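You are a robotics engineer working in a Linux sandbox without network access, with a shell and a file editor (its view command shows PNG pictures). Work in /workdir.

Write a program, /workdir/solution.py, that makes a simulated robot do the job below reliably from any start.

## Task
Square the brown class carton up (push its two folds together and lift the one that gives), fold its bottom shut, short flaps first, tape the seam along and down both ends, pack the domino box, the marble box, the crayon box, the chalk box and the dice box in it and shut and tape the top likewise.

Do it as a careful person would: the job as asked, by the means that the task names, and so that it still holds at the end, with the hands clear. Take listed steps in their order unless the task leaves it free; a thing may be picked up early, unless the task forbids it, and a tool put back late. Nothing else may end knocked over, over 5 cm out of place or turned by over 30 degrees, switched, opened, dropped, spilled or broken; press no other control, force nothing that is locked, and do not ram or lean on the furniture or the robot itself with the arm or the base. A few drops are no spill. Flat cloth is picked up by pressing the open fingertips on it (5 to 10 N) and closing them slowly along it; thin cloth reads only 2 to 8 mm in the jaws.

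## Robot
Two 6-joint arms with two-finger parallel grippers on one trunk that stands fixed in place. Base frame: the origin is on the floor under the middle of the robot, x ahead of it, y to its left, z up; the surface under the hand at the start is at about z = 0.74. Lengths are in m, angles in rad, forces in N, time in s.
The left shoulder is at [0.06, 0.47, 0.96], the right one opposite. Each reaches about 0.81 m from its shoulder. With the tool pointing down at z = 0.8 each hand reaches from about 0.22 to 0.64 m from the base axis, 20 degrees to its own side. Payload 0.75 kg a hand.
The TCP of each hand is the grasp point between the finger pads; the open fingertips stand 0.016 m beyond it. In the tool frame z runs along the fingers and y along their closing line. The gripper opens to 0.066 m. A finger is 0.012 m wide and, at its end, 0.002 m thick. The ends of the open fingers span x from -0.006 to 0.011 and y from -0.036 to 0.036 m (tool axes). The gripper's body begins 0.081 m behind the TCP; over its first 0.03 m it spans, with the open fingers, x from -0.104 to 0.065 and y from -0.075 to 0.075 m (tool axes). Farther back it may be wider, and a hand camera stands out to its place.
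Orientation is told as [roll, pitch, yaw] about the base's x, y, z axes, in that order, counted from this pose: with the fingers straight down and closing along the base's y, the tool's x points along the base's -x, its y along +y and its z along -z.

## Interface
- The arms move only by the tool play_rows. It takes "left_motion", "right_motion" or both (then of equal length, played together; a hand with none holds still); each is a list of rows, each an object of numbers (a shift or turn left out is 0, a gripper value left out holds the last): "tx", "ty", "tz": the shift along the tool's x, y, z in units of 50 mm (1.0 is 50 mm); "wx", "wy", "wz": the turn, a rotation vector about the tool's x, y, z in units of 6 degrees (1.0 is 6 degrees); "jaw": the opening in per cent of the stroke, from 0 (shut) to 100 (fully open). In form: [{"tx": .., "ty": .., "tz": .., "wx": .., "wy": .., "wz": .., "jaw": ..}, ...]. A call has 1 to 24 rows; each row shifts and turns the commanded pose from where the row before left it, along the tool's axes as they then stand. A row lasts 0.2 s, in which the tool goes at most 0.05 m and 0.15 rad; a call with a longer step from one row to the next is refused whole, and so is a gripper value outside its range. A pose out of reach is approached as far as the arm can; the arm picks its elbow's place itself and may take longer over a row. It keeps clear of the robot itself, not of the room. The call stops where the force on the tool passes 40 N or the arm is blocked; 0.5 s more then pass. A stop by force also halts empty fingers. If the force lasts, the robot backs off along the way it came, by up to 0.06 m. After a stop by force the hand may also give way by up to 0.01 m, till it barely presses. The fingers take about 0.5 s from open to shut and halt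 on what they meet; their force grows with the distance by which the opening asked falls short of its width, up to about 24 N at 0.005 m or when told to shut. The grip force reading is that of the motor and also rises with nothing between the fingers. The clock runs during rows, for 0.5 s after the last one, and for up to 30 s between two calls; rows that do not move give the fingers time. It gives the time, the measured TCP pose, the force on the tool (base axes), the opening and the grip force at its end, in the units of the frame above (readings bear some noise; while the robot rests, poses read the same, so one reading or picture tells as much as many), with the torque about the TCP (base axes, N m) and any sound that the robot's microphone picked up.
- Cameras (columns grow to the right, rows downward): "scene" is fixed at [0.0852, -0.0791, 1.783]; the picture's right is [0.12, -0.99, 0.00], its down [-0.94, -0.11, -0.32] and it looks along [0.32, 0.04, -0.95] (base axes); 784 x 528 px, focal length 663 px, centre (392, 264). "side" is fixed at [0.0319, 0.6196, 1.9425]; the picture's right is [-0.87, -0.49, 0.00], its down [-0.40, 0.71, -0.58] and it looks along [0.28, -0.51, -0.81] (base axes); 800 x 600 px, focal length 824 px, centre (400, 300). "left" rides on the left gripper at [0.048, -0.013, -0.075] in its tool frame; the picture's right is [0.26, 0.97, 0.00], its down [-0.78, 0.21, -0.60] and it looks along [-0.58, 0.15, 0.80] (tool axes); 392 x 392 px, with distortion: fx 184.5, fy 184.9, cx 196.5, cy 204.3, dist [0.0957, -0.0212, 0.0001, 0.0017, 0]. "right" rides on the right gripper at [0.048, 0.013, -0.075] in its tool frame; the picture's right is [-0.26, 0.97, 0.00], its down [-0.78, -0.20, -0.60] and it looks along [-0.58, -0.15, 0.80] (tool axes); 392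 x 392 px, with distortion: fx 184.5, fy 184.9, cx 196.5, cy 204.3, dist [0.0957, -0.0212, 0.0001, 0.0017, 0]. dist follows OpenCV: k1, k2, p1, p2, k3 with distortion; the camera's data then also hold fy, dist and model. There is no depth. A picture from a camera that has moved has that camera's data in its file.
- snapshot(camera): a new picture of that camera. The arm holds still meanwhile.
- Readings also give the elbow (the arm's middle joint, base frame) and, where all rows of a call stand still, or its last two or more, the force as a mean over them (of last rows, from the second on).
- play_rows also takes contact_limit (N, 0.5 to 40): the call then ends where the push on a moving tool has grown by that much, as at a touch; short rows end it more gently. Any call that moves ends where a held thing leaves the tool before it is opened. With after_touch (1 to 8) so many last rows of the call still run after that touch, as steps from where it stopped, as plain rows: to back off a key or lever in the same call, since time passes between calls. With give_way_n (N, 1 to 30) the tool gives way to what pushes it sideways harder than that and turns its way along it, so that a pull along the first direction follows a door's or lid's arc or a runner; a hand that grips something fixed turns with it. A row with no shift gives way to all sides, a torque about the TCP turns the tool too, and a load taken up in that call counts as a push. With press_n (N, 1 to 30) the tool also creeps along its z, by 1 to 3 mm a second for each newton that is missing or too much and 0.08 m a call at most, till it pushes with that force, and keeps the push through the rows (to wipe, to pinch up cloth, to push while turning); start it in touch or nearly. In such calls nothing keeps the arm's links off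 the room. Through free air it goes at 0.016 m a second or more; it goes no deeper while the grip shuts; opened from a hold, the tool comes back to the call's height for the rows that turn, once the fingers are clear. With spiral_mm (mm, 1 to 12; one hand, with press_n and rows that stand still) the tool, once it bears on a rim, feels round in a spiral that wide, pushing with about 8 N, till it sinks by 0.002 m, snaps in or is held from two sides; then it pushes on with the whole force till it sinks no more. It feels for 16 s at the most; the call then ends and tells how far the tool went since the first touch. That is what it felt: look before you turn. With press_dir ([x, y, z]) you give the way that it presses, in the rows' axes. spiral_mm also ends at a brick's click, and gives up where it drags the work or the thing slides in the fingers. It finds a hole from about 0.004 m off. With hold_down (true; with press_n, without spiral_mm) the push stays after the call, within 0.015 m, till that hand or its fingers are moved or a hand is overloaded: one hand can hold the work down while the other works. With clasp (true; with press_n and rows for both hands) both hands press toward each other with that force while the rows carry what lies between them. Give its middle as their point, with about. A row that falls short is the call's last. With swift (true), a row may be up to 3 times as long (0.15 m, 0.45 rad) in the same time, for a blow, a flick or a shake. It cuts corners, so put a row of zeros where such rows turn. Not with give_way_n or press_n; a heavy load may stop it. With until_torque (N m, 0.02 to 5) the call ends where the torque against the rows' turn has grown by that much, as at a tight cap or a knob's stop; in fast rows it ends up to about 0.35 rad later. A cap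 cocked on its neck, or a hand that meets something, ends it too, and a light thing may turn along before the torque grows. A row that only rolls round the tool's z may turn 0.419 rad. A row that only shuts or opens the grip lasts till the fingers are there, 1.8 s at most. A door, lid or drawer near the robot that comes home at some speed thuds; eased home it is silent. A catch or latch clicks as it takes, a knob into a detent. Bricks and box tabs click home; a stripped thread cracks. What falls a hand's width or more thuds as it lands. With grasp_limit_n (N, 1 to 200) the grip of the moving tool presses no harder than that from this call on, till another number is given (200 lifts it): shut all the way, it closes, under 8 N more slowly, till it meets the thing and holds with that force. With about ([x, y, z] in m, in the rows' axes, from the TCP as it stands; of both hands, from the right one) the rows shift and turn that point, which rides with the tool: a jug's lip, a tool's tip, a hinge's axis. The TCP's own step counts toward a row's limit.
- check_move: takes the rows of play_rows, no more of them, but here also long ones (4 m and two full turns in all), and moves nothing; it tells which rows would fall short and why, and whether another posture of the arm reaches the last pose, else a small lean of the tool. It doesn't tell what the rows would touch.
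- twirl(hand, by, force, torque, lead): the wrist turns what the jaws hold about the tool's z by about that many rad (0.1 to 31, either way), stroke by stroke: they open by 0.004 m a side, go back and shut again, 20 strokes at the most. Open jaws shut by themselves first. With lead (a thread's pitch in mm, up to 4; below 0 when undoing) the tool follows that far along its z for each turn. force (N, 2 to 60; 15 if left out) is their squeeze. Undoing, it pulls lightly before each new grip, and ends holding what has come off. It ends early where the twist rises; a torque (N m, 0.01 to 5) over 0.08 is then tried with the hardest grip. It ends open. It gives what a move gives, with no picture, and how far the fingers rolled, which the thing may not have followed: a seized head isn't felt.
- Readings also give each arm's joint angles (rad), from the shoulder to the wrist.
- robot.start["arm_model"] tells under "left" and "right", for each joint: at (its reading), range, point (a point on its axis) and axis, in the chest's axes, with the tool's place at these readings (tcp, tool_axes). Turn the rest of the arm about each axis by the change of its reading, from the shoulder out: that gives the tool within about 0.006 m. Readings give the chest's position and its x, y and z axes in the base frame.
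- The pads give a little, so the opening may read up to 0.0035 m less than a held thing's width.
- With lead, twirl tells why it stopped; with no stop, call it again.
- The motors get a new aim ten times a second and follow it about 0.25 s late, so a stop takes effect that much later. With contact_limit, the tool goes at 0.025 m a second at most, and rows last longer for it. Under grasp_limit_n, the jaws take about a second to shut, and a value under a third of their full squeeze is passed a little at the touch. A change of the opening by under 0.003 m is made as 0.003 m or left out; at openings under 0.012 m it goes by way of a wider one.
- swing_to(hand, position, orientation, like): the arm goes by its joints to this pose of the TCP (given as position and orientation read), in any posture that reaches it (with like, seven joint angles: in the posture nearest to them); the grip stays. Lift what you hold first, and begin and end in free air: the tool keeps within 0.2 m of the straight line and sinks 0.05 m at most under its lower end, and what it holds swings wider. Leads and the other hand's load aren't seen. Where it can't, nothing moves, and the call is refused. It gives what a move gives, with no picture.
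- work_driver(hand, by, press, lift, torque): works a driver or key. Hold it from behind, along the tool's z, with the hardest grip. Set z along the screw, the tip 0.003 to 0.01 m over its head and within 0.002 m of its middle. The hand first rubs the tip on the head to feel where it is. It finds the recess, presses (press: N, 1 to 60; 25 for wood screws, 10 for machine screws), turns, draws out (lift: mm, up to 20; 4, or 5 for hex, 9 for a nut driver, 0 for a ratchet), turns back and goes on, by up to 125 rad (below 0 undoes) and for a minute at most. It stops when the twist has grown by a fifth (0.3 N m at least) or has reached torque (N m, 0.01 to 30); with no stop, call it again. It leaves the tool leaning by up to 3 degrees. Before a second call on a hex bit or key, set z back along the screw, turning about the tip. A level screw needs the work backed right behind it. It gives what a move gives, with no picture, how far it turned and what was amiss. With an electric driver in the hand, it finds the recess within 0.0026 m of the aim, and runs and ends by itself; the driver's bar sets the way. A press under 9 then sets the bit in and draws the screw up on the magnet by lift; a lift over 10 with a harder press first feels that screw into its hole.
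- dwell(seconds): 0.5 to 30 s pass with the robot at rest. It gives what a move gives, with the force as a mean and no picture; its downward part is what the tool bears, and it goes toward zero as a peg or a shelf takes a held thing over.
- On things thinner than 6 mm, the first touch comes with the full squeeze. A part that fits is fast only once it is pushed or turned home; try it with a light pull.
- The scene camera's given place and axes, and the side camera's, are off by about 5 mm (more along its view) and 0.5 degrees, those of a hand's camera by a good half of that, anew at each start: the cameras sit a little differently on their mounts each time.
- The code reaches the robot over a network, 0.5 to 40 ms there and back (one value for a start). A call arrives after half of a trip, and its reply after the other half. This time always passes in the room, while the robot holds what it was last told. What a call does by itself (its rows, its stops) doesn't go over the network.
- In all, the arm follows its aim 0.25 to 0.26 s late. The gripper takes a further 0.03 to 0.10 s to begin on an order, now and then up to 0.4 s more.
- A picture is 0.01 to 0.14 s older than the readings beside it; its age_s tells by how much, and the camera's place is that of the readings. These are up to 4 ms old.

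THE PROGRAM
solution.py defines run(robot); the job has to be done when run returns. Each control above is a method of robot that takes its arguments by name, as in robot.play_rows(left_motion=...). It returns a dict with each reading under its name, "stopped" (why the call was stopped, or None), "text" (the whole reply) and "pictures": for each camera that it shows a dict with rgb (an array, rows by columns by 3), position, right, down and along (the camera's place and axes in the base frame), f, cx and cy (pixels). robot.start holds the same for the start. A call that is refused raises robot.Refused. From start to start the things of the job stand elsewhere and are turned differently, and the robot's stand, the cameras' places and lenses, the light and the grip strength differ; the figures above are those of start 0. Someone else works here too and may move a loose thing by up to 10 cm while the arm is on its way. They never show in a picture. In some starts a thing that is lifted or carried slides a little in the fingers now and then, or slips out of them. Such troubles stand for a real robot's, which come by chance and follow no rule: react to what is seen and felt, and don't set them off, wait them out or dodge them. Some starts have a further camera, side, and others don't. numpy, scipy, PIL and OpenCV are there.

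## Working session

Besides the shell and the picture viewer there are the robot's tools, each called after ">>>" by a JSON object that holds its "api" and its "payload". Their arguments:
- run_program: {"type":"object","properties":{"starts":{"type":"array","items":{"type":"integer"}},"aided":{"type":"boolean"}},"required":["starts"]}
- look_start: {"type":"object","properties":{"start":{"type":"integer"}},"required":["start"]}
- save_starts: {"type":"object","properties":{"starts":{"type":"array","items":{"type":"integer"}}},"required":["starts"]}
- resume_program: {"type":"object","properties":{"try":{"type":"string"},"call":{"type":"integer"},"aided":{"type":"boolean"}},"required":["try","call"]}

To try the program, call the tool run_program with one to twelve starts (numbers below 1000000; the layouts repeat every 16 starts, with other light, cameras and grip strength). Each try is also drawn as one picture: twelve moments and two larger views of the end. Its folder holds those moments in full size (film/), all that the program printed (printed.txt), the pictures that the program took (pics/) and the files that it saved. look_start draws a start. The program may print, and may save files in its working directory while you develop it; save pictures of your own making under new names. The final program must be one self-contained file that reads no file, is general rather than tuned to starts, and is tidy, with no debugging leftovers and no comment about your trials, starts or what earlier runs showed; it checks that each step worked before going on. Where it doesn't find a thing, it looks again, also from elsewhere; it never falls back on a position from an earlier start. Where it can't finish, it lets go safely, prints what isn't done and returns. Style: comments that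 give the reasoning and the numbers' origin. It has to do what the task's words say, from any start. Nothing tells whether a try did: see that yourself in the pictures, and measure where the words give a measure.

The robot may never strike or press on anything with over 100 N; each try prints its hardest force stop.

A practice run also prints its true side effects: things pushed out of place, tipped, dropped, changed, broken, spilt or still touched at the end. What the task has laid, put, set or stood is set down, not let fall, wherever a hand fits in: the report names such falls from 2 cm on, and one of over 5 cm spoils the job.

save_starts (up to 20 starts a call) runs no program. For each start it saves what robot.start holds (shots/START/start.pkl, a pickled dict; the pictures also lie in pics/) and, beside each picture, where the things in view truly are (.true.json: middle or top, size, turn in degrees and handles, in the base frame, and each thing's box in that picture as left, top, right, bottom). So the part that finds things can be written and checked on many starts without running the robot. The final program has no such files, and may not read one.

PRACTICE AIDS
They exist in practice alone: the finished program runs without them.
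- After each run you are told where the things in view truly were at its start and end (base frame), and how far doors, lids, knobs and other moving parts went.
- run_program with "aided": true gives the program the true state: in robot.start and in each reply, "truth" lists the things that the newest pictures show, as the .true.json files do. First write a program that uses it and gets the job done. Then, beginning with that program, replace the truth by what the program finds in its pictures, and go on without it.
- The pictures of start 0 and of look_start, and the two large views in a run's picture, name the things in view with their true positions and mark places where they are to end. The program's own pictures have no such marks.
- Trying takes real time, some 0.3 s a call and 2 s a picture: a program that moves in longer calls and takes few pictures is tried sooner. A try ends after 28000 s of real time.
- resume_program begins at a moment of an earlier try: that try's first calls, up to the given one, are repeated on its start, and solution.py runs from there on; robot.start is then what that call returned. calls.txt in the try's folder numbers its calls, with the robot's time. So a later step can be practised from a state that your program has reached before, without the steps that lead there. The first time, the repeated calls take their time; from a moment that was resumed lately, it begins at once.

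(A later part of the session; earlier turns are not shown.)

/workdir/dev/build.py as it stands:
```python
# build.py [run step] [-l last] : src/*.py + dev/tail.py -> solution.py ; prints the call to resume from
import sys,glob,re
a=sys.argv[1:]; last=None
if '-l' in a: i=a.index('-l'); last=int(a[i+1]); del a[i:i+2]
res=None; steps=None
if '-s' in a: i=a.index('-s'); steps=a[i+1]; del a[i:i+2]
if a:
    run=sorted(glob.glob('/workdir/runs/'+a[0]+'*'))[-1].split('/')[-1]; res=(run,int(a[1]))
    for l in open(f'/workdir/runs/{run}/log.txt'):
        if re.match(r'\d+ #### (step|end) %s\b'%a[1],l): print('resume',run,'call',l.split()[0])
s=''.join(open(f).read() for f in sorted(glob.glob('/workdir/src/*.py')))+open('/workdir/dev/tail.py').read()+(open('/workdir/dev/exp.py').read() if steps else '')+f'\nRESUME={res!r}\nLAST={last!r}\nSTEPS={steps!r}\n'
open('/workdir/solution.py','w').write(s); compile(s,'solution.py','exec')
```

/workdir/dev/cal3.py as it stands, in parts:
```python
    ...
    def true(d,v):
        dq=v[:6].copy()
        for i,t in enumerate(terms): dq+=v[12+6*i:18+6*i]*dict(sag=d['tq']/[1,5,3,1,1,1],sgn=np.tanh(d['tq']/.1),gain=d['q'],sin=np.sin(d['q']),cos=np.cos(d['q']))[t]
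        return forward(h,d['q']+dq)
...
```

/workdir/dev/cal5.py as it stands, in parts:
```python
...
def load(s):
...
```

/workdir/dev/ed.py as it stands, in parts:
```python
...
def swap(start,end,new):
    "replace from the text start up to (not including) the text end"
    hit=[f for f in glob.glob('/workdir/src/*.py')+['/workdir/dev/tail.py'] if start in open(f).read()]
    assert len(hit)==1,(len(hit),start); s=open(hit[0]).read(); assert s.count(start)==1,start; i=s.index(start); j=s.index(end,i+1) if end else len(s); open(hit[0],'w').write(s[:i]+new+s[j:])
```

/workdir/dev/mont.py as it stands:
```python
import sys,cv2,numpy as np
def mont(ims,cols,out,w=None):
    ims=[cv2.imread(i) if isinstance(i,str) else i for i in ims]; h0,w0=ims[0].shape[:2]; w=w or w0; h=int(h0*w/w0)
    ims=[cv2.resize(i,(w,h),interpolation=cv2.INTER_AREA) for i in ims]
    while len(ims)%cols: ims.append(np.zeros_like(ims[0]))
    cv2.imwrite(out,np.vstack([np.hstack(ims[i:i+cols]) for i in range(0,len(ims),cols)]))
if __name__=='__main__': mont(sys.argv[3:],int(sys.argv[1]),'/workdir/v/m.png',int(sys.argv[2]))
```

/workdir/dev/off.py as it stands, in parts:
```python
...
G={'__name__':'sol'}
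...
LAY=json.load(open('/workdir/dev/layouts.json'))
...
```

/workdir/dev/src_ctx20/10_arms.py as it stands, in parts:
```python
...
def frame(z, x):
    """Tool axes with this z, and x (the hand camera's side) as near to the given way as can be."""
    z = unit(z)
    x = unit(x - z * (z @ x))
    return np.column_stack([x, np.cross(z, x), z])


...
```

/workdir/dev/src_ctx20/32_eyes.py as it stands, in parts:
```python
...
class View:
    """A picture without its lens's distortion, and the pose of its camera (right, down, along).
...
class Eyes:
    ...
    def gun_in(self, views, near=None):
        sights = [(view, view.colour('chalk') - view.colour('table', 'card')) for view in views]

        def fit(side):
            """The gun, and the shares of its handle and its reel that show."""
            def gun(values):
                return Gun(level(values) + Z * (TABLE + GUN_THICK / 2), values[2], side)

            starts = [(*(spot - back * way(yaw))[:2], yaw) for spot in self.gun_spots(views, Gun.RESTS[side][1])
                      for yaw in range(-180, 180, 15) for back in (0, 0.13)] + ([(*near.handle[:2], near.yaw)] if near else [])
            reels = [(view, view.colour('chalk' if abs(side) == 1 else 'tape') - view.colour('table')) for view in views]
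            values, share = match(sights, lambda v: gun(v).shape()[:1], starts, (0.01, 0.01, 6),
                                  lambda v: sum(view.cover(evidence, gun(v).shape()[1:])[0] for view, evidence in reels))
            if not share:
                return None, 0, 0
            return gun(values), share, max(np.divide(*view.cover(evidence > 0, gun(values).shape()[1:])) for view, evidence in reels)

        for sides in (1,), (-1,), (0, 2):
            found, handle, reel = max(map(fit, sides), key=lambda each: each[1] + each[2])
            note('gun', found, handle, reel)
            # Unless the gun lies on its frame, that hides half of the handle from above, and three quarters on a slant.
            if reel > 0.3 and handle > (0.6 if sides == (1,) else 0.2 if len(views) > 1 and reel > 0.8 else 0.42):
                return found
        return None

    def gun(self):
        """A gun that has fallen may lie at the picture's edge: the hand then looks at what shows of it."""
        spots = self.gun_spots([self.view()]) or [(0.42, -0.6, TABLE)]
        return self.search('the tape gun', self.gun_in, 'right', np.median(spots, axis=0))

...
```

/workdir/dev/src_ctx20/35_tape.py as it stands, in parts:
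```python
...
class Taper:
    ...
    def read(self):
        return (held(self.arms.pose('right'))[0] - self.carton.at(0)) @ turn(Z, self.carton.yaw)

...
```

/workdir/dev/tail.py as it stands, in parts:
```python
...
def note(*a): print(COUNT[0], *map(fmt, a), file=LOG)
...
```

```bash
cd /workdir; cat > /tmp/e.py <<'EOF'
exec(open('/workdir/dev/ed.py').read())
swap("        for sides in (1,), (-1,), (0, 2):", "    def gun(self):", '''        found, handle, reel = fit(1)
        note('gun', found, handle, reel)
        # The picture's edge may cut the handle off. The hub then tells that the reel is up, and is not to be taken for a handle.
        if reel > 0.3 and handle > (0.35 if reel > 0.8 else 0.6):
            return found
        for sides in [] if reel > 0.3 and len(views) == 1 else [(-1,), (0, 2)]:
            found, handle, reel = max(map(fit, sides), key=lambda each: each[1] + each[2])
            note('gun', found, handle, reel)
            # In these rests the frame hides half of the handle from above, and three quarters on a slant.
            if reel > 0.3 and handle > (0.2 if len(views) > 1 and reel > 0.8 else 0.42):
                return found
        return None

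''')
EOF
python3 /tmp/e.py; python3 dev/build.py;  sed -n '/^class Eyes/,/    def tube_in/p' src/32_eyes.py; sed -n 628,648p runs/130_start67/log.txt | cut -c1-200
```

```text
class Eyes:
    """Finds the things of the job by laying their outlines over the pictures. What is grey, as the arms are, counts
    neither for nor against a thing, so that it may be partly hidden."""

    def __init__(self, arms, things):
        self.arms, self.things = arms, things
        self.fixed, self.mounts, self.gains = None, {}, {}       # the scene camera's pose, the hand cameras', and their balance
        self.latest = None, None

    def view(self, camera='scene'):
        if camera == 'scene' and self.latest[0] is self.arms.reply:
            return self.latest[1]       # nothing has been done since
        picture = self.arms.call('snapshot', camera=camera)['pictures'][camera]
        pose = np.array(picture['position']), frame(np.array(picture['along']), np.array(picture['right']))
        if camera in HANDS:
            position, axes = self.arms.read_pose(camera)
            mount = self.mounts.setdefault(camera, ((pose[0] - position) @ axes, axes.T @ pose[1]))
            pose = compose(self.arms.pose(camera), mount)
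        view = View(picture, self.fixed if self.fixed and camera == 'scene' else pose, self.gains.get(camera))
        self.gains[camera], self.latest = view.gains, (self.arms.reply if camera == 'scene' else None, view)
        return view

    def tour(self, hand, postures):
        """Views from these postures, the nearest first, with the joints as they were."""
        postures, shots = list(postures), []
        while postures:
            postures.sort(key=lambda q: np.abs(q - self.arms.joints(hand)).max())
            self.arms.travel({hand: forward(hand, postures.pop(0))}, {hand: 100})
            shots.append((self.view(hand), self.arms.joints(hand)))
        self.arms.travel({hand: PARKED[hand]})
        return shots

    def search(self, what, find, hand, near, above=0.88):
        """find(views) gives a thing or None. The scene camera is asked first, and then the hand looks from two sides."""
        views = [self.view()]
        found = find(views)
        if found is None and hand:
            found = find(views + [view for view, _ in self.tour(hand, viewpoints(hand, near, 3, above))])
        if found is None:
            raise Snag(f'{what} is not to be seen')
        return found

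    def calibrate(self):
        """The joints' readings are off by up to 7 degrees, which puts the tape gun's roller 3 cm from where it is read.
        The offsets do not change, and eight views of the flat carton from each hand give them to about 0.3 degrees."""
        for _ in range(3):
            blank = self.blank()
            shots = {hand: self.tour(hand, viewpoints(hand, blank.at(WIDTH / 2), 8)) for hand in HANDS}
            if np.linalg.norm(self.blank().footprint() - blank.footprint(), axis=1).max() > 0.008:
                continue        # it has been moved meanwhile
            blank, fixed, offsets, mounts, miss = calibrate(blank, self.view(), shots, self.mounts)
            note('calibrated', blank, miss, *[np.degrees(offsets[hand]) for hand in HANDS], *[mounts[hand][0] * 1000 for hand in HANDS])
            if miss < 1:
                self.fixed, self.mounts, self.latest = fixed, mounts, (None, None)
                for hand in HANDS:
                    self.arms.offsets[hand] += offsets[hand]
                return
        raise Snag('the cameras and the arms do not agree')

    def blank(self):
        def find(views):
            starts = itertools.product(np.arange(0.28, 0.58, 0.05), np.arange(-0.4, 0.05, 0.05), range(-130, -33, 16))
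            values, share = match([(view, view.colour('card') - view.colour('table')) for view in views],
                                  lambda v: Blank(level(v), v[2]).shape(), starts, (0.02, 0.02, 6))
            note('blank', values, share)
            return Blank(level(values), values[2]) if share > 0.8 else None

        return self.search('the flat carton', find, 'right', np.array([0.42, -0.25, TABLE]))

    def card(self, view):
        """The evidence for the carton. The board and the reel are brown too, and count for nothing, as do the boxes."""
        brown = [solid for name in ('board', 'reel') if name in self.things for solid in self.things[name].shape()]
        card, boxes = view.colour('card'), cv2.dilate(cv2.erode(view.colour(*BOXES), np.ones((2, 2))), np.ones((21, 21)))
        other = 0.5 * (1 - card) * (1 - boxes) * (view.value > 0.42)
        return card * (1 - view.mask(brown) if brown else 1) - np.maximum(view.colour('table'), other)

    def fits(self, views, thing, share):
        misfit = min(view.misfit(self.card(view), thing.shape()) for view in views)
        note('fit', thing, share, misfit)
        return thing if share > 0.45 and misfit < 0.1 else None

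    def tube_in(self, views, guess):
422     ~ r t=746.4 at [ 0.557 -0.418  0.934] miss [-5 17  2] rot [0 2 1] bias [0 0 0] F [ 4 -6 -3] w 0.0218 q [-0.3  0.6  1.6  1.3  1.4 -0.9]
422    end -0.040 [ 0.133  0.015 -0.04 ] 3 [ 6.82  -0.289 -2.6  ] 0.218
423     ~ r t=747.7 at [ 0.577 -0.434  0.929] miss [-1 -2  7] rot [0 1 0] bias [0 0 0] F [-3  2 -3] w 0.0218 q [-0.3  0.7  1.4  1.3  1.5 -0.9]
425     ~ r t=758.2 at [ 0.537 -0.383  1.077] miss [-5  5 18] rot [-1 -2 -1] bias [0 0 0] F [ 3 -1 -4] w 0.0218 q [-0.1  0.1  1.6  0.8  1.1 -0.8]
426   !! heard: snap
426     ~ r t=761.9 at [ 0.401 -0.191  1.227] miss [2 2 7] rot [-1 -1  0] bias [0 0 0] F [-1 -3 -7] w 0.0218 q [ 0.9 -0.1  1.3 -0.5  1.2  0.2]
428     ~ r t=768.6 at [ 0.418 -0.46   1.012] miss [0 1 7] rot [ 0  0 -1] bias [0 0 0] F [ 1  0 -3] w 0.0218 q [-0.4 -0.1  2.1  0.9  1.1  1.4]
429     ~ r t=771.2 at [ 0.43  -0.467  0.832] miss [-3 -3  2] rot [-1  0 -1] bias [0 0 0] F [ 0 -1 -3] w 0.0218 q [-0.3  0.2  2.5  1.8  0.6  0.6]
430     ~ r t=772.3 at [ 0.432 -0.477  0.798] miss [-1  0  1] rot [0 0 0] bias [-3 -3  2] F [ 0  1 -3] w 0.0218 q [-0.2  0.3  2.5  2.4  0.6  0.3]
431     ~ r t=773.6 at [ 0.429 -0.475  0.759] miss [ 2 -2  2] rot [ 0 -1  0] bias [-3 -3  2] F [-1 -1  0] w 0.0218 q [-0.2  0.5  2.5  2.5  0.7  0.1]
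432     ~ r t=774.4 at [ 0.431 -0.473  0.758] miss [-1 -2  1] rot [-1  0  0] bias [0 0 2] F [-4 -1  5] w 0.0218 q [-0.2  0.5  2.5  2.5  0.7  0.2]
433   !! stopped in row 1 (right hand): the force on the tool passed its limit at 40 N (the readings are from after the stop); the commanded pose is now the measured one
433     ~ r t=775.2 at [ 0.43  -0.465  0.758] miss [ -1 -10   0] rot [-1  0 -2] bias [0 0 0] F [-8  0 10] w 0.0592 q [-0.2  0.5  2.5  2.5  0.7  0.2]
434     ~ r t=776.4 at [ 0.43  -0.465  0.759] miss [0 0 0] rot [0 0 0] bias [0 0 0] F [-3  0  6] w 0.0592 q [-0.2  0.5  2.5  2.5  0.7  0.2]
435     ~ r t=780.0 at [ 0.417 -0.46   1.011] miss [1 1 8] rot [-1 -1  0] bias [0 0 0] F [ 0  0 -1] w 0.0594 q [-0.4 -0.1  2.1  0.9  1.1  1.5]
436     ~ l t=781.1 at [ 0.301 -0.072  0.971] miss [ 0 -1 15] rot [-1 -1  0] bias [0 0 0] F [ 0  0 -2] w 0.0656 q [ 1.2  0.4  1.5 -0.3  0.5  0.5]
437     ~ l t=782.0 at [ 0.301 -0.074  0.983] miss [0 0 3] rot [0 0 0] bias [ 0 -1 12] F [ 0 -1 -1] w 0.0656 q [ 1.2  0.4  1.5 -0.3  0.5  0.5]
438     ~ l t=783.4 at [ 0.271 -0.03   1.034] miss [-2  3  6] rot [0 0 0] bias [0 0 0] F [ 1 -3  0] w 0.0656 q [ 1.2  0.2  1.6 -0.3  0.6  0.5]
439     ~ l t=788.5 at [0.222 0.553 1.114] miss [-2 -3  6] rot [1 0 0] bias [0 0 0] F [1 0 0] w 0.0656 q [-0.5 -0.6  1.9  0.   1.8 -0.5]
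439     ~ r t=788.5 at [ 0.22  -0.621  1.113] miss [0 1 7] rot [-2  0  1] bias [0 0 0] F [ 0  0 -2] w 0.0660 q [-0.8 -0.4  1.8  0.   1.8 -0.8]
440 gun Gun(handle=array([ 0.395, -0.489,  0.769]), yaw=np.float64(20.25), side=1) 0.858 0.916
```

```bash
cd /workdir; cat dev/st.py; cat dev/off.py; ls shots | tr '\n' ' '; sed -n '/    def box_in/,$p' src/32_eyes.py
```

```text
exec(open('/workdir/dev/views.py').read())
import time
for run in sorted(os.path.basename(r) for r in glob.glob('/workdir/runs/1[12][358]_start*')):
    try: st=state(run,2)
    except Exception as e: continue
    j=object.__new__(Job); vars(j).update({k:v[1] for k,v in st['job'].items()}); tube=j.blank
    if not tube or tube.corner<30: continue
    def room(option,floor):
        def rooms():
            yield j.clearance(option[2].footprint())/2
            poses,landing,feet=j.plan_stand_up(tube,*option)
            yield (j.clearance(feet,['beyond'])+0.04)/3
            yield j.hand_room('right',poses+landing+[backed(landing[-1],0.04)])
        return least_of(rooms(),floor)
    t=time.time(); places=Carton(np.array([0.4,-0.18,0]),-55,RIM_ON_FLAPS,tube.corner+11).nearby(0.05,15)
    try: o=roomiest(((tilt,bend,c) for c in places for bend in (20,30,38,45) for tilt in (10,20,0,-15)),room,'x',enough=0.02)
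    except Snag: print(run,'NONE'); continue
    p,l,f=j.plan_stand_up(tube,*o)
    print(run,tube.middle[:2].round(2),round(tube.yaw),o[:2],o[2].middle[:2].round(2),o[2].yaw,'room %.3f feet %.3f hand %.3f'%(room(o,-1),j.clearance(f,['beyond']),j.hand_room('right',p+l)),'%.1fs'%(time.time()-t))
import numpy as np, glob, json, itertools, time
np.set_printoptions(precision=3, suppress=True, linewidth=200)
G={'__name__':'sol'}
exec(''.join(open(f).read() for f in sorted(glob.glob('/workdir/src/*.py'))),G); G['note']=lambda *a:None; globals().update({k:v for k,v in G.items() if not k.startswith('__')})
Job.note=staticmethod(lambda *a:None)
LAY=json.load(open('/workdir/dev/layouts.json'))
def job(s):
    j=object.__new__(Job); L=LAY[str(s)]; j.things=dict(BOUNDS)
    j.things.update({n:Block(np.array([*L[n][:2],0.749+z[2]]),L[n][2],*z) for n,z in BOXES.items()})
    j.things['board']=Block(np.array([*L['board'][:2],0.749]),L['board'][2],*BOARD)
    j.gun=Gun(np.array([*L['gun'][:2],0.769]),L['gun'][2]); j.things.update(j.gun.blocks()); return j
0 1 10 1000 1001 1002 1003 1004 1005 1006 1007 1008 1009 1010 1011 1012 1013 1014 1015 1016 1017 1018 1019 11 12 13 14 15 2 3 4 5 6 7 8 9     def box_in(views, name, floor, where, near=None):
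        """The box whose foot is at the height floor(place), at a place that where(place) allows. Its label is white."""
        size = BOXES[name]

        def box(values):
            return Block(level(values) + Z * (floor(level(values)) + size[2]), values[2], *size)

        spots = [spot for view in views for spot in view.blobs(name, near.top[2] if near else TABLE + size[2]) if where(spot)]
        starts = [(*spot[:2], yaw) for spot in spots for yaw in range(0, 180, 20)] + ([(*near.top[:2], near.yaw)] if near else [])
        sights = [(view, np.where(view.colour(name), 1, 0.4 * view.white() - 0.6 * view.colour('card', 'table'))) for view in views]
        values, share = match(sights, lambda v: box(v).shape(), starts, (0.008, 0.008, 8))
        note('box', name, values, share)
        return box(values) if share > 0.1 else None

    @staticmethod
    def board_in(views, boxes, blank):
        """The board is brown as the carton is, and the boxes stand on it."""
        def board(values):
            return Block(level(values) + Z * (TABLE + BOARD[2]), values[2], *BOARD)

        sights = [(view, (view.colour('card') + view.mask([box.shape()[0] for box in boxes])).clip(0, 1) * (1 - view.mask(blank.shape()))
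                   - view.colour('table')) for view in views]
        middle = np.mean([box.top for box in boxes], axis=0)
        values, share = match(sights, lambda v: board(v).shape(), [(*middle[:2], yaw) for yaw in range(0, 180, 15)], (0.015, 0.015, 6))
        note('board', values, share)
        return board(values) if share > 0.6 else None

    def goods(self, blank):
        def find(views):
            found = {name: self.box_in(views, name, lambda place: TABLE + BOARD[2], lambda place: 0.2 < place[0] < 0.8 and -0.2 < place[1] < 0.7)
                     for name in BOXES}
            found['board'] = all(found.values()) and self.board_in(views, list(found.values()), blank)
            return found if all(found.values()) else None

        return self.search('one of the boxes', find, 'left', np.array([0.48, 0.2, TABLE]))
```

>>> {"api": "save_starts", "payload": {"starts": [2000,2001,2002,2003,2004,2005,2006,2007,2008,2009,2010,2011,2012,2013,2014,2015,2016,2017,2018,2019]}}

```text
shots/2000: start.pkl, pics/000_scene.true.json, pics/000_right.true.json, pics/000_left.true.json, pics/000_side.true.json
shots/2001: start.pkl, pics/000_scene.true.json, pics/000_right.true.json, pics/000_left.true.json, pics/000_side.true.json
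shots/2002: start.pkl, pics/000_scene.true.json, pics/000_right.true.json, pics/000_left.true.json, pics/000_side.true.json
shots/2003: start.pkl, pics/000_scene.true.json, pics/000_right.true.json, pics/000_left.true.json, pics/000_side.true.json
shots/2004: start.pkl, pics/000_scene.true.json, pics/000_right.true.json, pics/000_left.true.json, pics/000_side.true.json
shots/2005: start.pkl, pics/000_scene.true.json, pics/000_right.true.json, pics/000_left.true.json, pics/000_side.true.json
shots/2006: start.pkl, pics/000_scene.true.json, pics/000_right.true.json, pics/000_left.true.json, pics/000_side.true.json
shots/2007: start.pkl, pics/000_scene.true.json, pics/000_right.true.json, pics/000_left.true.json, pics/000_side.true.json
shots/2008: start.pkl, pics/000_scene.true.json, pics/000_right.true.json, pics/000_left.true.json, pics/000_side.true.json
shots/2009: start.pkl, pics/000_scene.true.json, pics/000_right.true.json, pics/000_left.true.json, pics/000_side.true.json
shots/2010: start.pkl, pics/000_scene.true.json, pics/000_right.true.json, pics/000_left.true.json, pics/000_side.true.json
shots/2011: start.pkl, pics/000_scene.true.json, pics/000_right.true.json, pics/000_left.true.json, pics/000_side.true.json
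shots/2012: start.pkl, pics/000_scene.true.json, pics/000_right.true.json, pics/000_left.true.json, pics/000_side.true.json
shots/2013: start.pkl, pics/000_scene.true.json, pics/000_right.true.json, pics/000_left.true.json, pics/000_side.true.json
shots/2014: start.pkl, pics/000_scene.true.json, pics/000_right.true.json, pics/000_left.true.json, pics/000_side.true.json
shots/2015: start.pkl, pics/000_scene.true.json, pics/000_right.true.json, pics/000_left.true.json, pics/000_side.true.json
shots/2016: start.pkl, pics/000_scene.true.json, pics/000_right.true.json, pics/000_left.true.json, pics/000_side.true.json
shots/2017: start.pkl, pics/000_scene.true.json, pics/000_right.true.json, pics/000_left.true.json, pics/000_side.true.json
shots/2018: start.pkl, pics/000_scene.true.json, pics/000_right.true.json, pics/000_left.true.json, pics/000_side.true.json
shots/2019: start.pkl, pics/000_scene.true.json, pics/000_right.true.json, pics/000_left.true.json, pics/000_side.true.json
```

```bash
cd /workdir; cat > dev/sv.py <<'EOF'
exec(open('/workdir/dev/off.py').read())
import pickle,sys,os
for s in sys.argv[1:]:
    st=pickle.load(open(f'/workdir/shots/{s}/start.pkl','rb')); p=st['pictures']['scene']
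    T=json.load(open(f'/workdir/shots/{s}/pics/000_scene.true.json')); T={t['name']:t for t in (T if isinstance(T,list) else T['things'])}
    v=View(p,(np.array(p['position']),frame(np.array(p['along']),np.array(p['right']))))
    e=object.__new__(Eyes); N=[]; G['note']=lambda *a:N.append(a)
    g=e.gun_in([v]); t=T.get('blue tape gun'); L=LAY[str(int(s)%16)]['gun']
    print(s,int(s)%16,'f%.0f'%p['f'],np.round(p['position'],2),'%.2f %.2f'%N[0][2:],g and (g.side,((g.handle[:2]-L[:2])*1000).round(),round(g.yaw-L[2])),np.round(L,2))
EOF
python3 dev/sv.py $(seq 2000 2019) $(seq 1000 1019)
```

```text
2000 0 f627 [0.22 0.18 1.8 ] 0.62 0.86 (1, array([2., 0.]), 0) [ 0.36 -0.59 10.  ]
2001 1 f725 [0.13 0.16 1.96] 0.89 0.86 (1, array([-10., -33.]), 5) [ 0.48 -0.59 12.9 ]
2002 2 f686 [ 0.16 -0.13  1.79] 0.87 0.90 (1, array([-16.,  16.]), 14) [  0.43  -0.57 -39.24]
2003 3 f500 [ 0.27 -0.2   1.79] 0.90 0.87 (1, array([-9., -8.]), 4) [ 0.39 -0.48 13.97]
2004 4 f725 [0.09 0.09 2.11] 0.86 0.85 (1, array([ -5., -14.]), 4) [ 0.42 -0.51  3.95]
2005 5 f582 [0.03 0.28 1.92] 0.85 0.17 None [ 0.39 -0.68  5.23]
2006 6 f501 [ 0.26 -0.31  1.75] 0.82 0.87 (1, array([-12., -18.]), 7) [  0.45  -0.51 -15.62]
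2007 7 f553 [ 0.39 -0.12  1.82] 0.92 0.79 (1, array([-31.,  -7.]), -1) [ 0.41 -0.46 -7.9 ]
2008 8 f646 [ 0.76 -0.1   1.75] 0.87 0.91 (1, array([ -2., -21.]), 3) [ 0.45 -0.49 -5.18]
2009 9 f725 [0.14 0.26 2.09] 0.26 0.80 None [ 0.35 -0.62 26.  ]
2010 10 f619 [ 0.3  -0.08  1.78] 0.86 0.88 (1, array([-17.,  -2.]), 5) [ 0.4  -0.62  3.06]
2011 11 f690 [ 0.16 -0.43  2.04] 0.89 0.86 (1, array([ -6., -22.]), 1) [  0.41  -0.48 -26.54]
2012 12 f725 [0.19 0.42 1.9 ] 0.20 0.84 None [  0.4   -0.56 -14.  ]
2013 13 f635 [0.17 0.   1.78] 0.86 0.88 (1, array([-16., -12.]), 0) [ 0.47 -0.47 -8.79]
2014 14 f575 [ 0.48 -0.05  1.78] 0.89 0.90 (1, array([-9., -4.]), -3) [ 0.32 -0.53 -9.82]
2015 15 f561 [ 0.18 -0.23  1.78] 0.85 0.86 (1, array([-18.,  -2.]), 0) [  0.35  -0.48 -11.33]
2016 0 f536 [0.29 0.32 1.76] 0.93 0.84 (1, array([ -2., -12.]), 0) [ 0.36 -0.59 10.  ]
2017 1 f541 [ 0.28 -0.33  1.81] 0.87 0.83 (1, array([-17.,  -8.]), 5) [ 0.48 -0.59 12.9 ]
2018 2 f582 [ 0.61 -0.03  1.78] 0.89 0.88 (1, array([-29.,  16.]), 14) [  0.43  -0.57 -39.24]
2019 3 f491 [0.31 0.29 1.77] 0.86 0.82 (1, array([ 5., 15.]), 5) [ 0.39 -0.48 13.97]
1000 8 f485 [ 0.43 -0.36  1.78] 0.84 0.87 (1, array([-10., -23.]), 2) [ 0.45 -0.49 -5.18]
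1001 9 f725 [-0.03  0.07  2.07] 0.50 0.84 (1, array([12., 15.]), 0) [ 0.35 -0.62 26.  ]
1002 10 f588 [ 0.26 -0.35  1.75] 0.73 0.89 (1, array([-1., -5.]), 4) [ 0.4  -0.62  3.06]
1003 11 f725 [0.21 0.25 2.07] 0.33 0.86 None [  0.41  -0.48 -26.54]
1004 12 f725 [0.04 0.2  2.02] 0.20 0.84 None [  0.4   -0.56 -14.  ]
1005 13 f498 [0.15 0.22 1.75] 0.48 0.79 None [ 0.47 -0.47 -8.79]
1006 14 f497 [ 0.56 -0.29  1.74] 0.86 0.89 (1, array([9., 8.]), -3) [ 0.32 -0.53 -9.82]
1007 15 f456 [ 0.47 -0.05  1.83] 0.87 0.86 (1, array([-11.,  -2.]), 0) [  0.35  -0.48 -11.33]
1008 0 f526 [0.26 0.25 1.78] 0.52 0.81 (1, array([ 15., -10.]), -1) [ 0.36 -0.59 10.  ]
1009 1 f579 [0.68 0.1  2.03] 0.84 0.86 (1, array([-18., -22.]), 5) [ 0.48 -0.59 12.9 ]
1010 2 f725 [0.05 0.1  2.11] 0.74 0.83 (1, array([-15.,  19.]), 14) [  0.43  -0.57 -39.24]
1011 3 f537 [ 0.28 -0.1   1.81] 0.87 0.88 (1, array([-3.,  8.]), 4) [ 0.39 -0.48 13.97]
1012 4 f548 [ 0.29 -0.02  1.81] 0.88 0.88 (1, array([ -8., -13.]), 4) [ 0.42 -0.51  3.95]
1013 5 f558 [0.27 0.07 1.81] 0.22 0.83 None [ 0.39 -0.68  5.23]
1014 6 f636 [0.22 0.06 1.79] 0.89 0.89 (1, array([ -9., -11.]), 6) [  0.45  -0.51 -15.62]
1015 7 f608 [ 0.04 -0.01  1.76] 0.51 0.83 (1, array([-20.,   8.]), 0) [ 0.41 -0.46 -7.9 ]
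1016 8 f507 [0.18 0.18 1.75] 0.00 0.00 None [ 0.45 -0.49 -5.18]
1017 9 f725 [-0.08 -0.12  2.06] 0.80 0.87 (1, array([ 4., -8.]), 0) [ 0.35 -0.62 26.  ]
1018 10 f725 [ 0.23 -0.46  2.08] 0.75 0.90 (1, array([ -6., -17.]), 4) [ 0.4  -0.62  3.06]
1019 11 f670 [0.29 0.12 1.75] 0.65 0.89 (1, array([-10., -30.]), 1) [  0.41  -0.48 -26.54]
```

```bash
cd /workdir; python3 dev/mont.py 3 520 shots/{2005,2009,2012,1013,1016,1005,1003,1004,1001}/pics/000_scene.png
```

```text
(no output)
```

View /workdir/v/m.png

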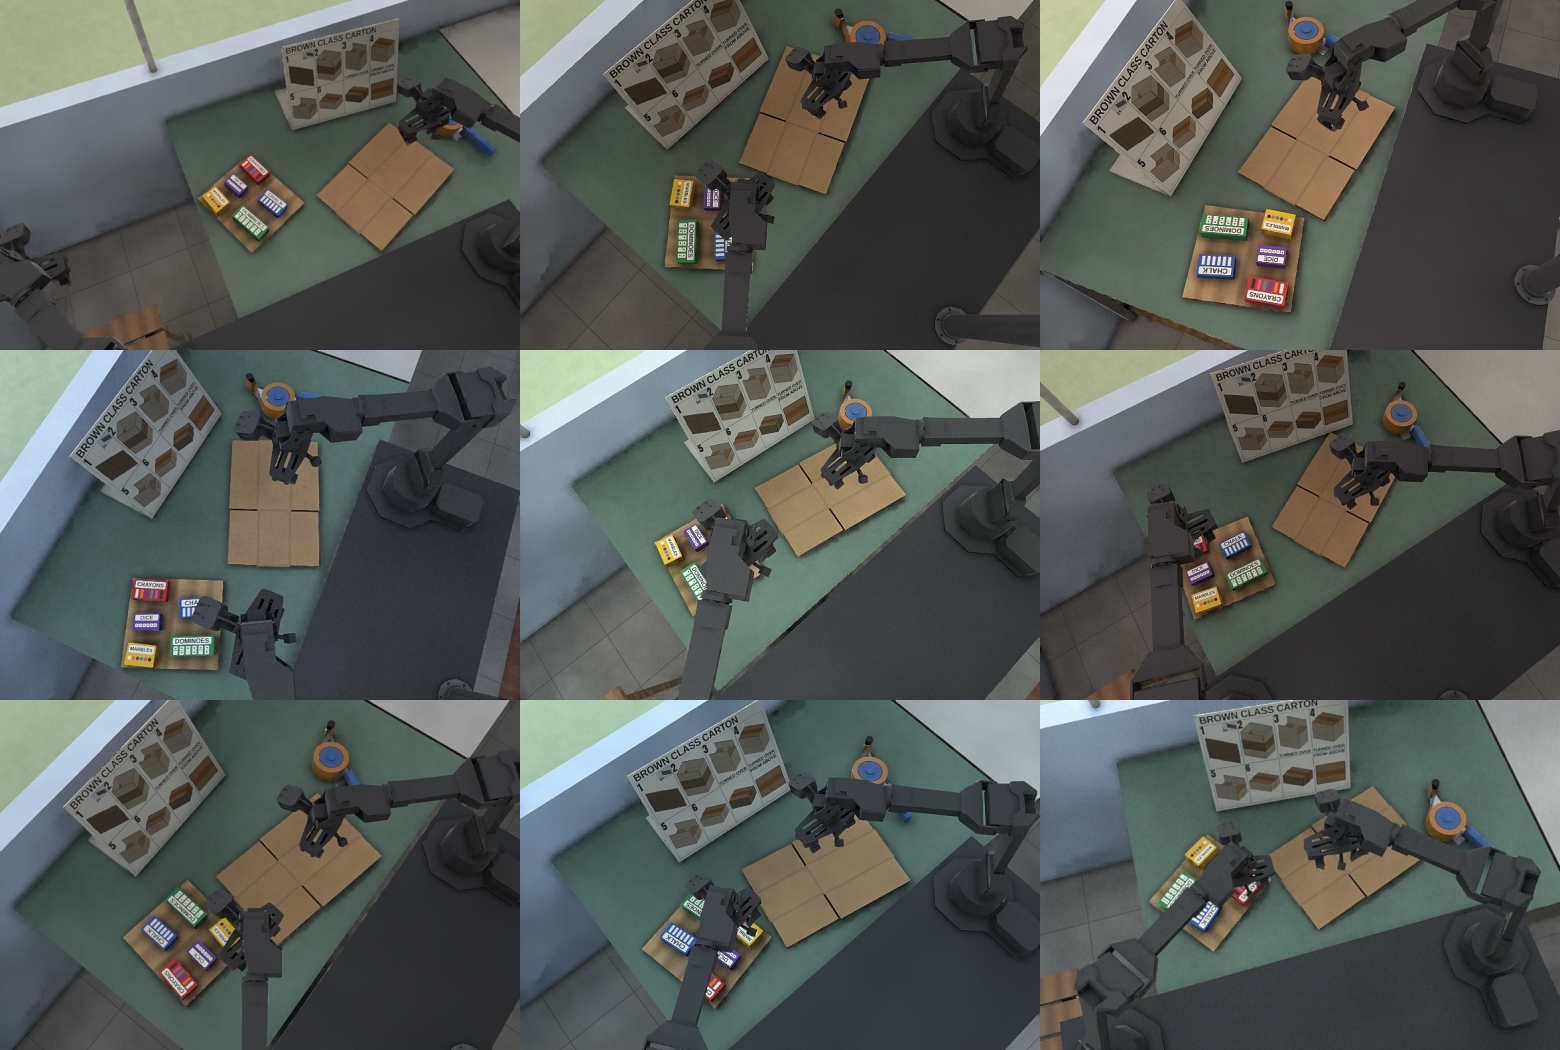

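```bash
cd /workdir; cat dev/ends.py; ls runs/130_start55/film | tr '\n' ' '; python3 dev/ends.py '130_start5[567]' '130_start6*' '130_start78'
```

```text
import sys,glob,cv2,numpy as np
ims=[]
for r in sys.argv[1:]:
    for d in sorted(glob.glob('/workdir/runs/'+r)):
        im=cv2.imread(d+'/film.png'); im=im[600:,:]; im=cv2.resize(im,None,fx=0.62,fy=0.62,interpolation=cv2.INTER_AREA)
        cv2.putText(im,d.split('/')[-1],(400,20),0,0.6,(255,255,255),2); ims.append(im)
if len(ims)%2: ims.append(ims[0]*0)
cv2.imwrite('/workdir/v/m.png',np.vstack([np.hstack(ims[i:i+2]) for i in range(0,len(ims),2)]))
00_0s.png 01_78s.png 02_195s.png 03_346s.png 04_569s.png 05_735s.png 06_975s.png 07_1214s.png 08_1412s.png 09_1542s.png 10_1731s.png 11_1763s.png 
```

View /workdir/v/m.png

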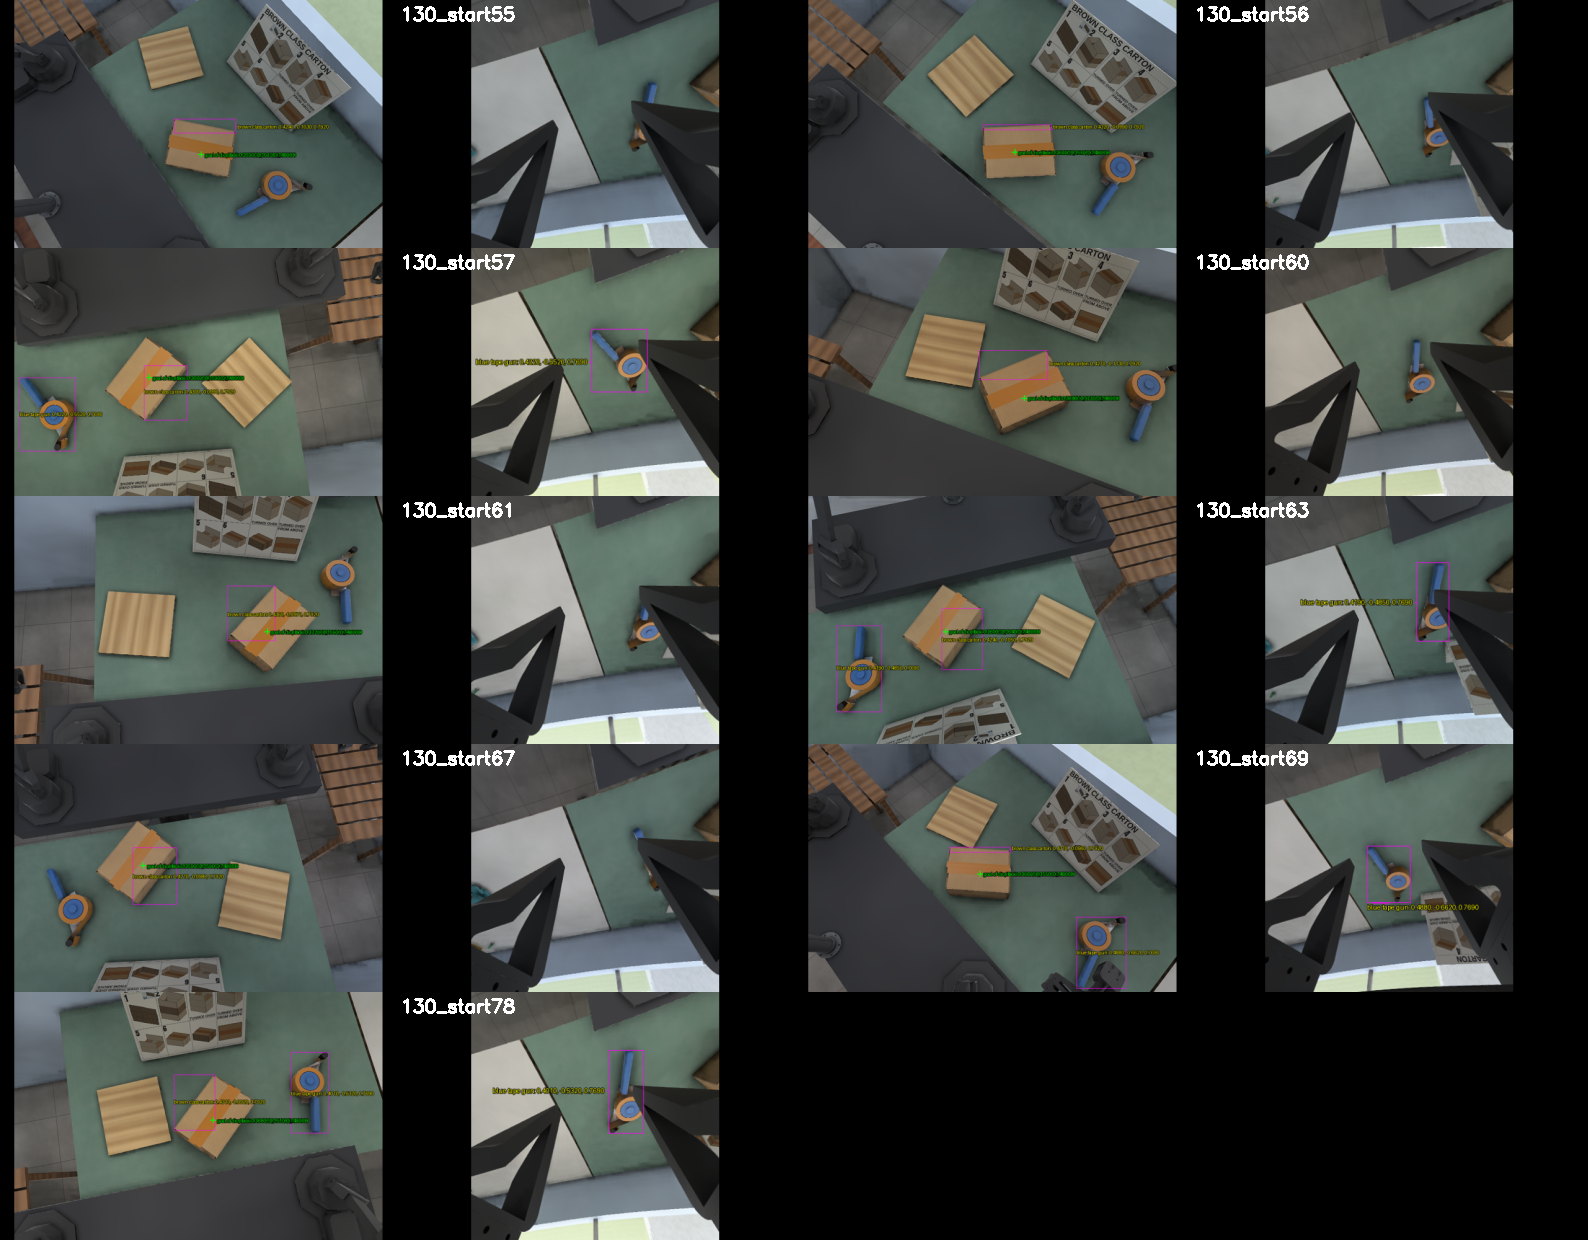

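```bash
cd /workdir; python3 dev/build.py
```

```text
(no output)
```

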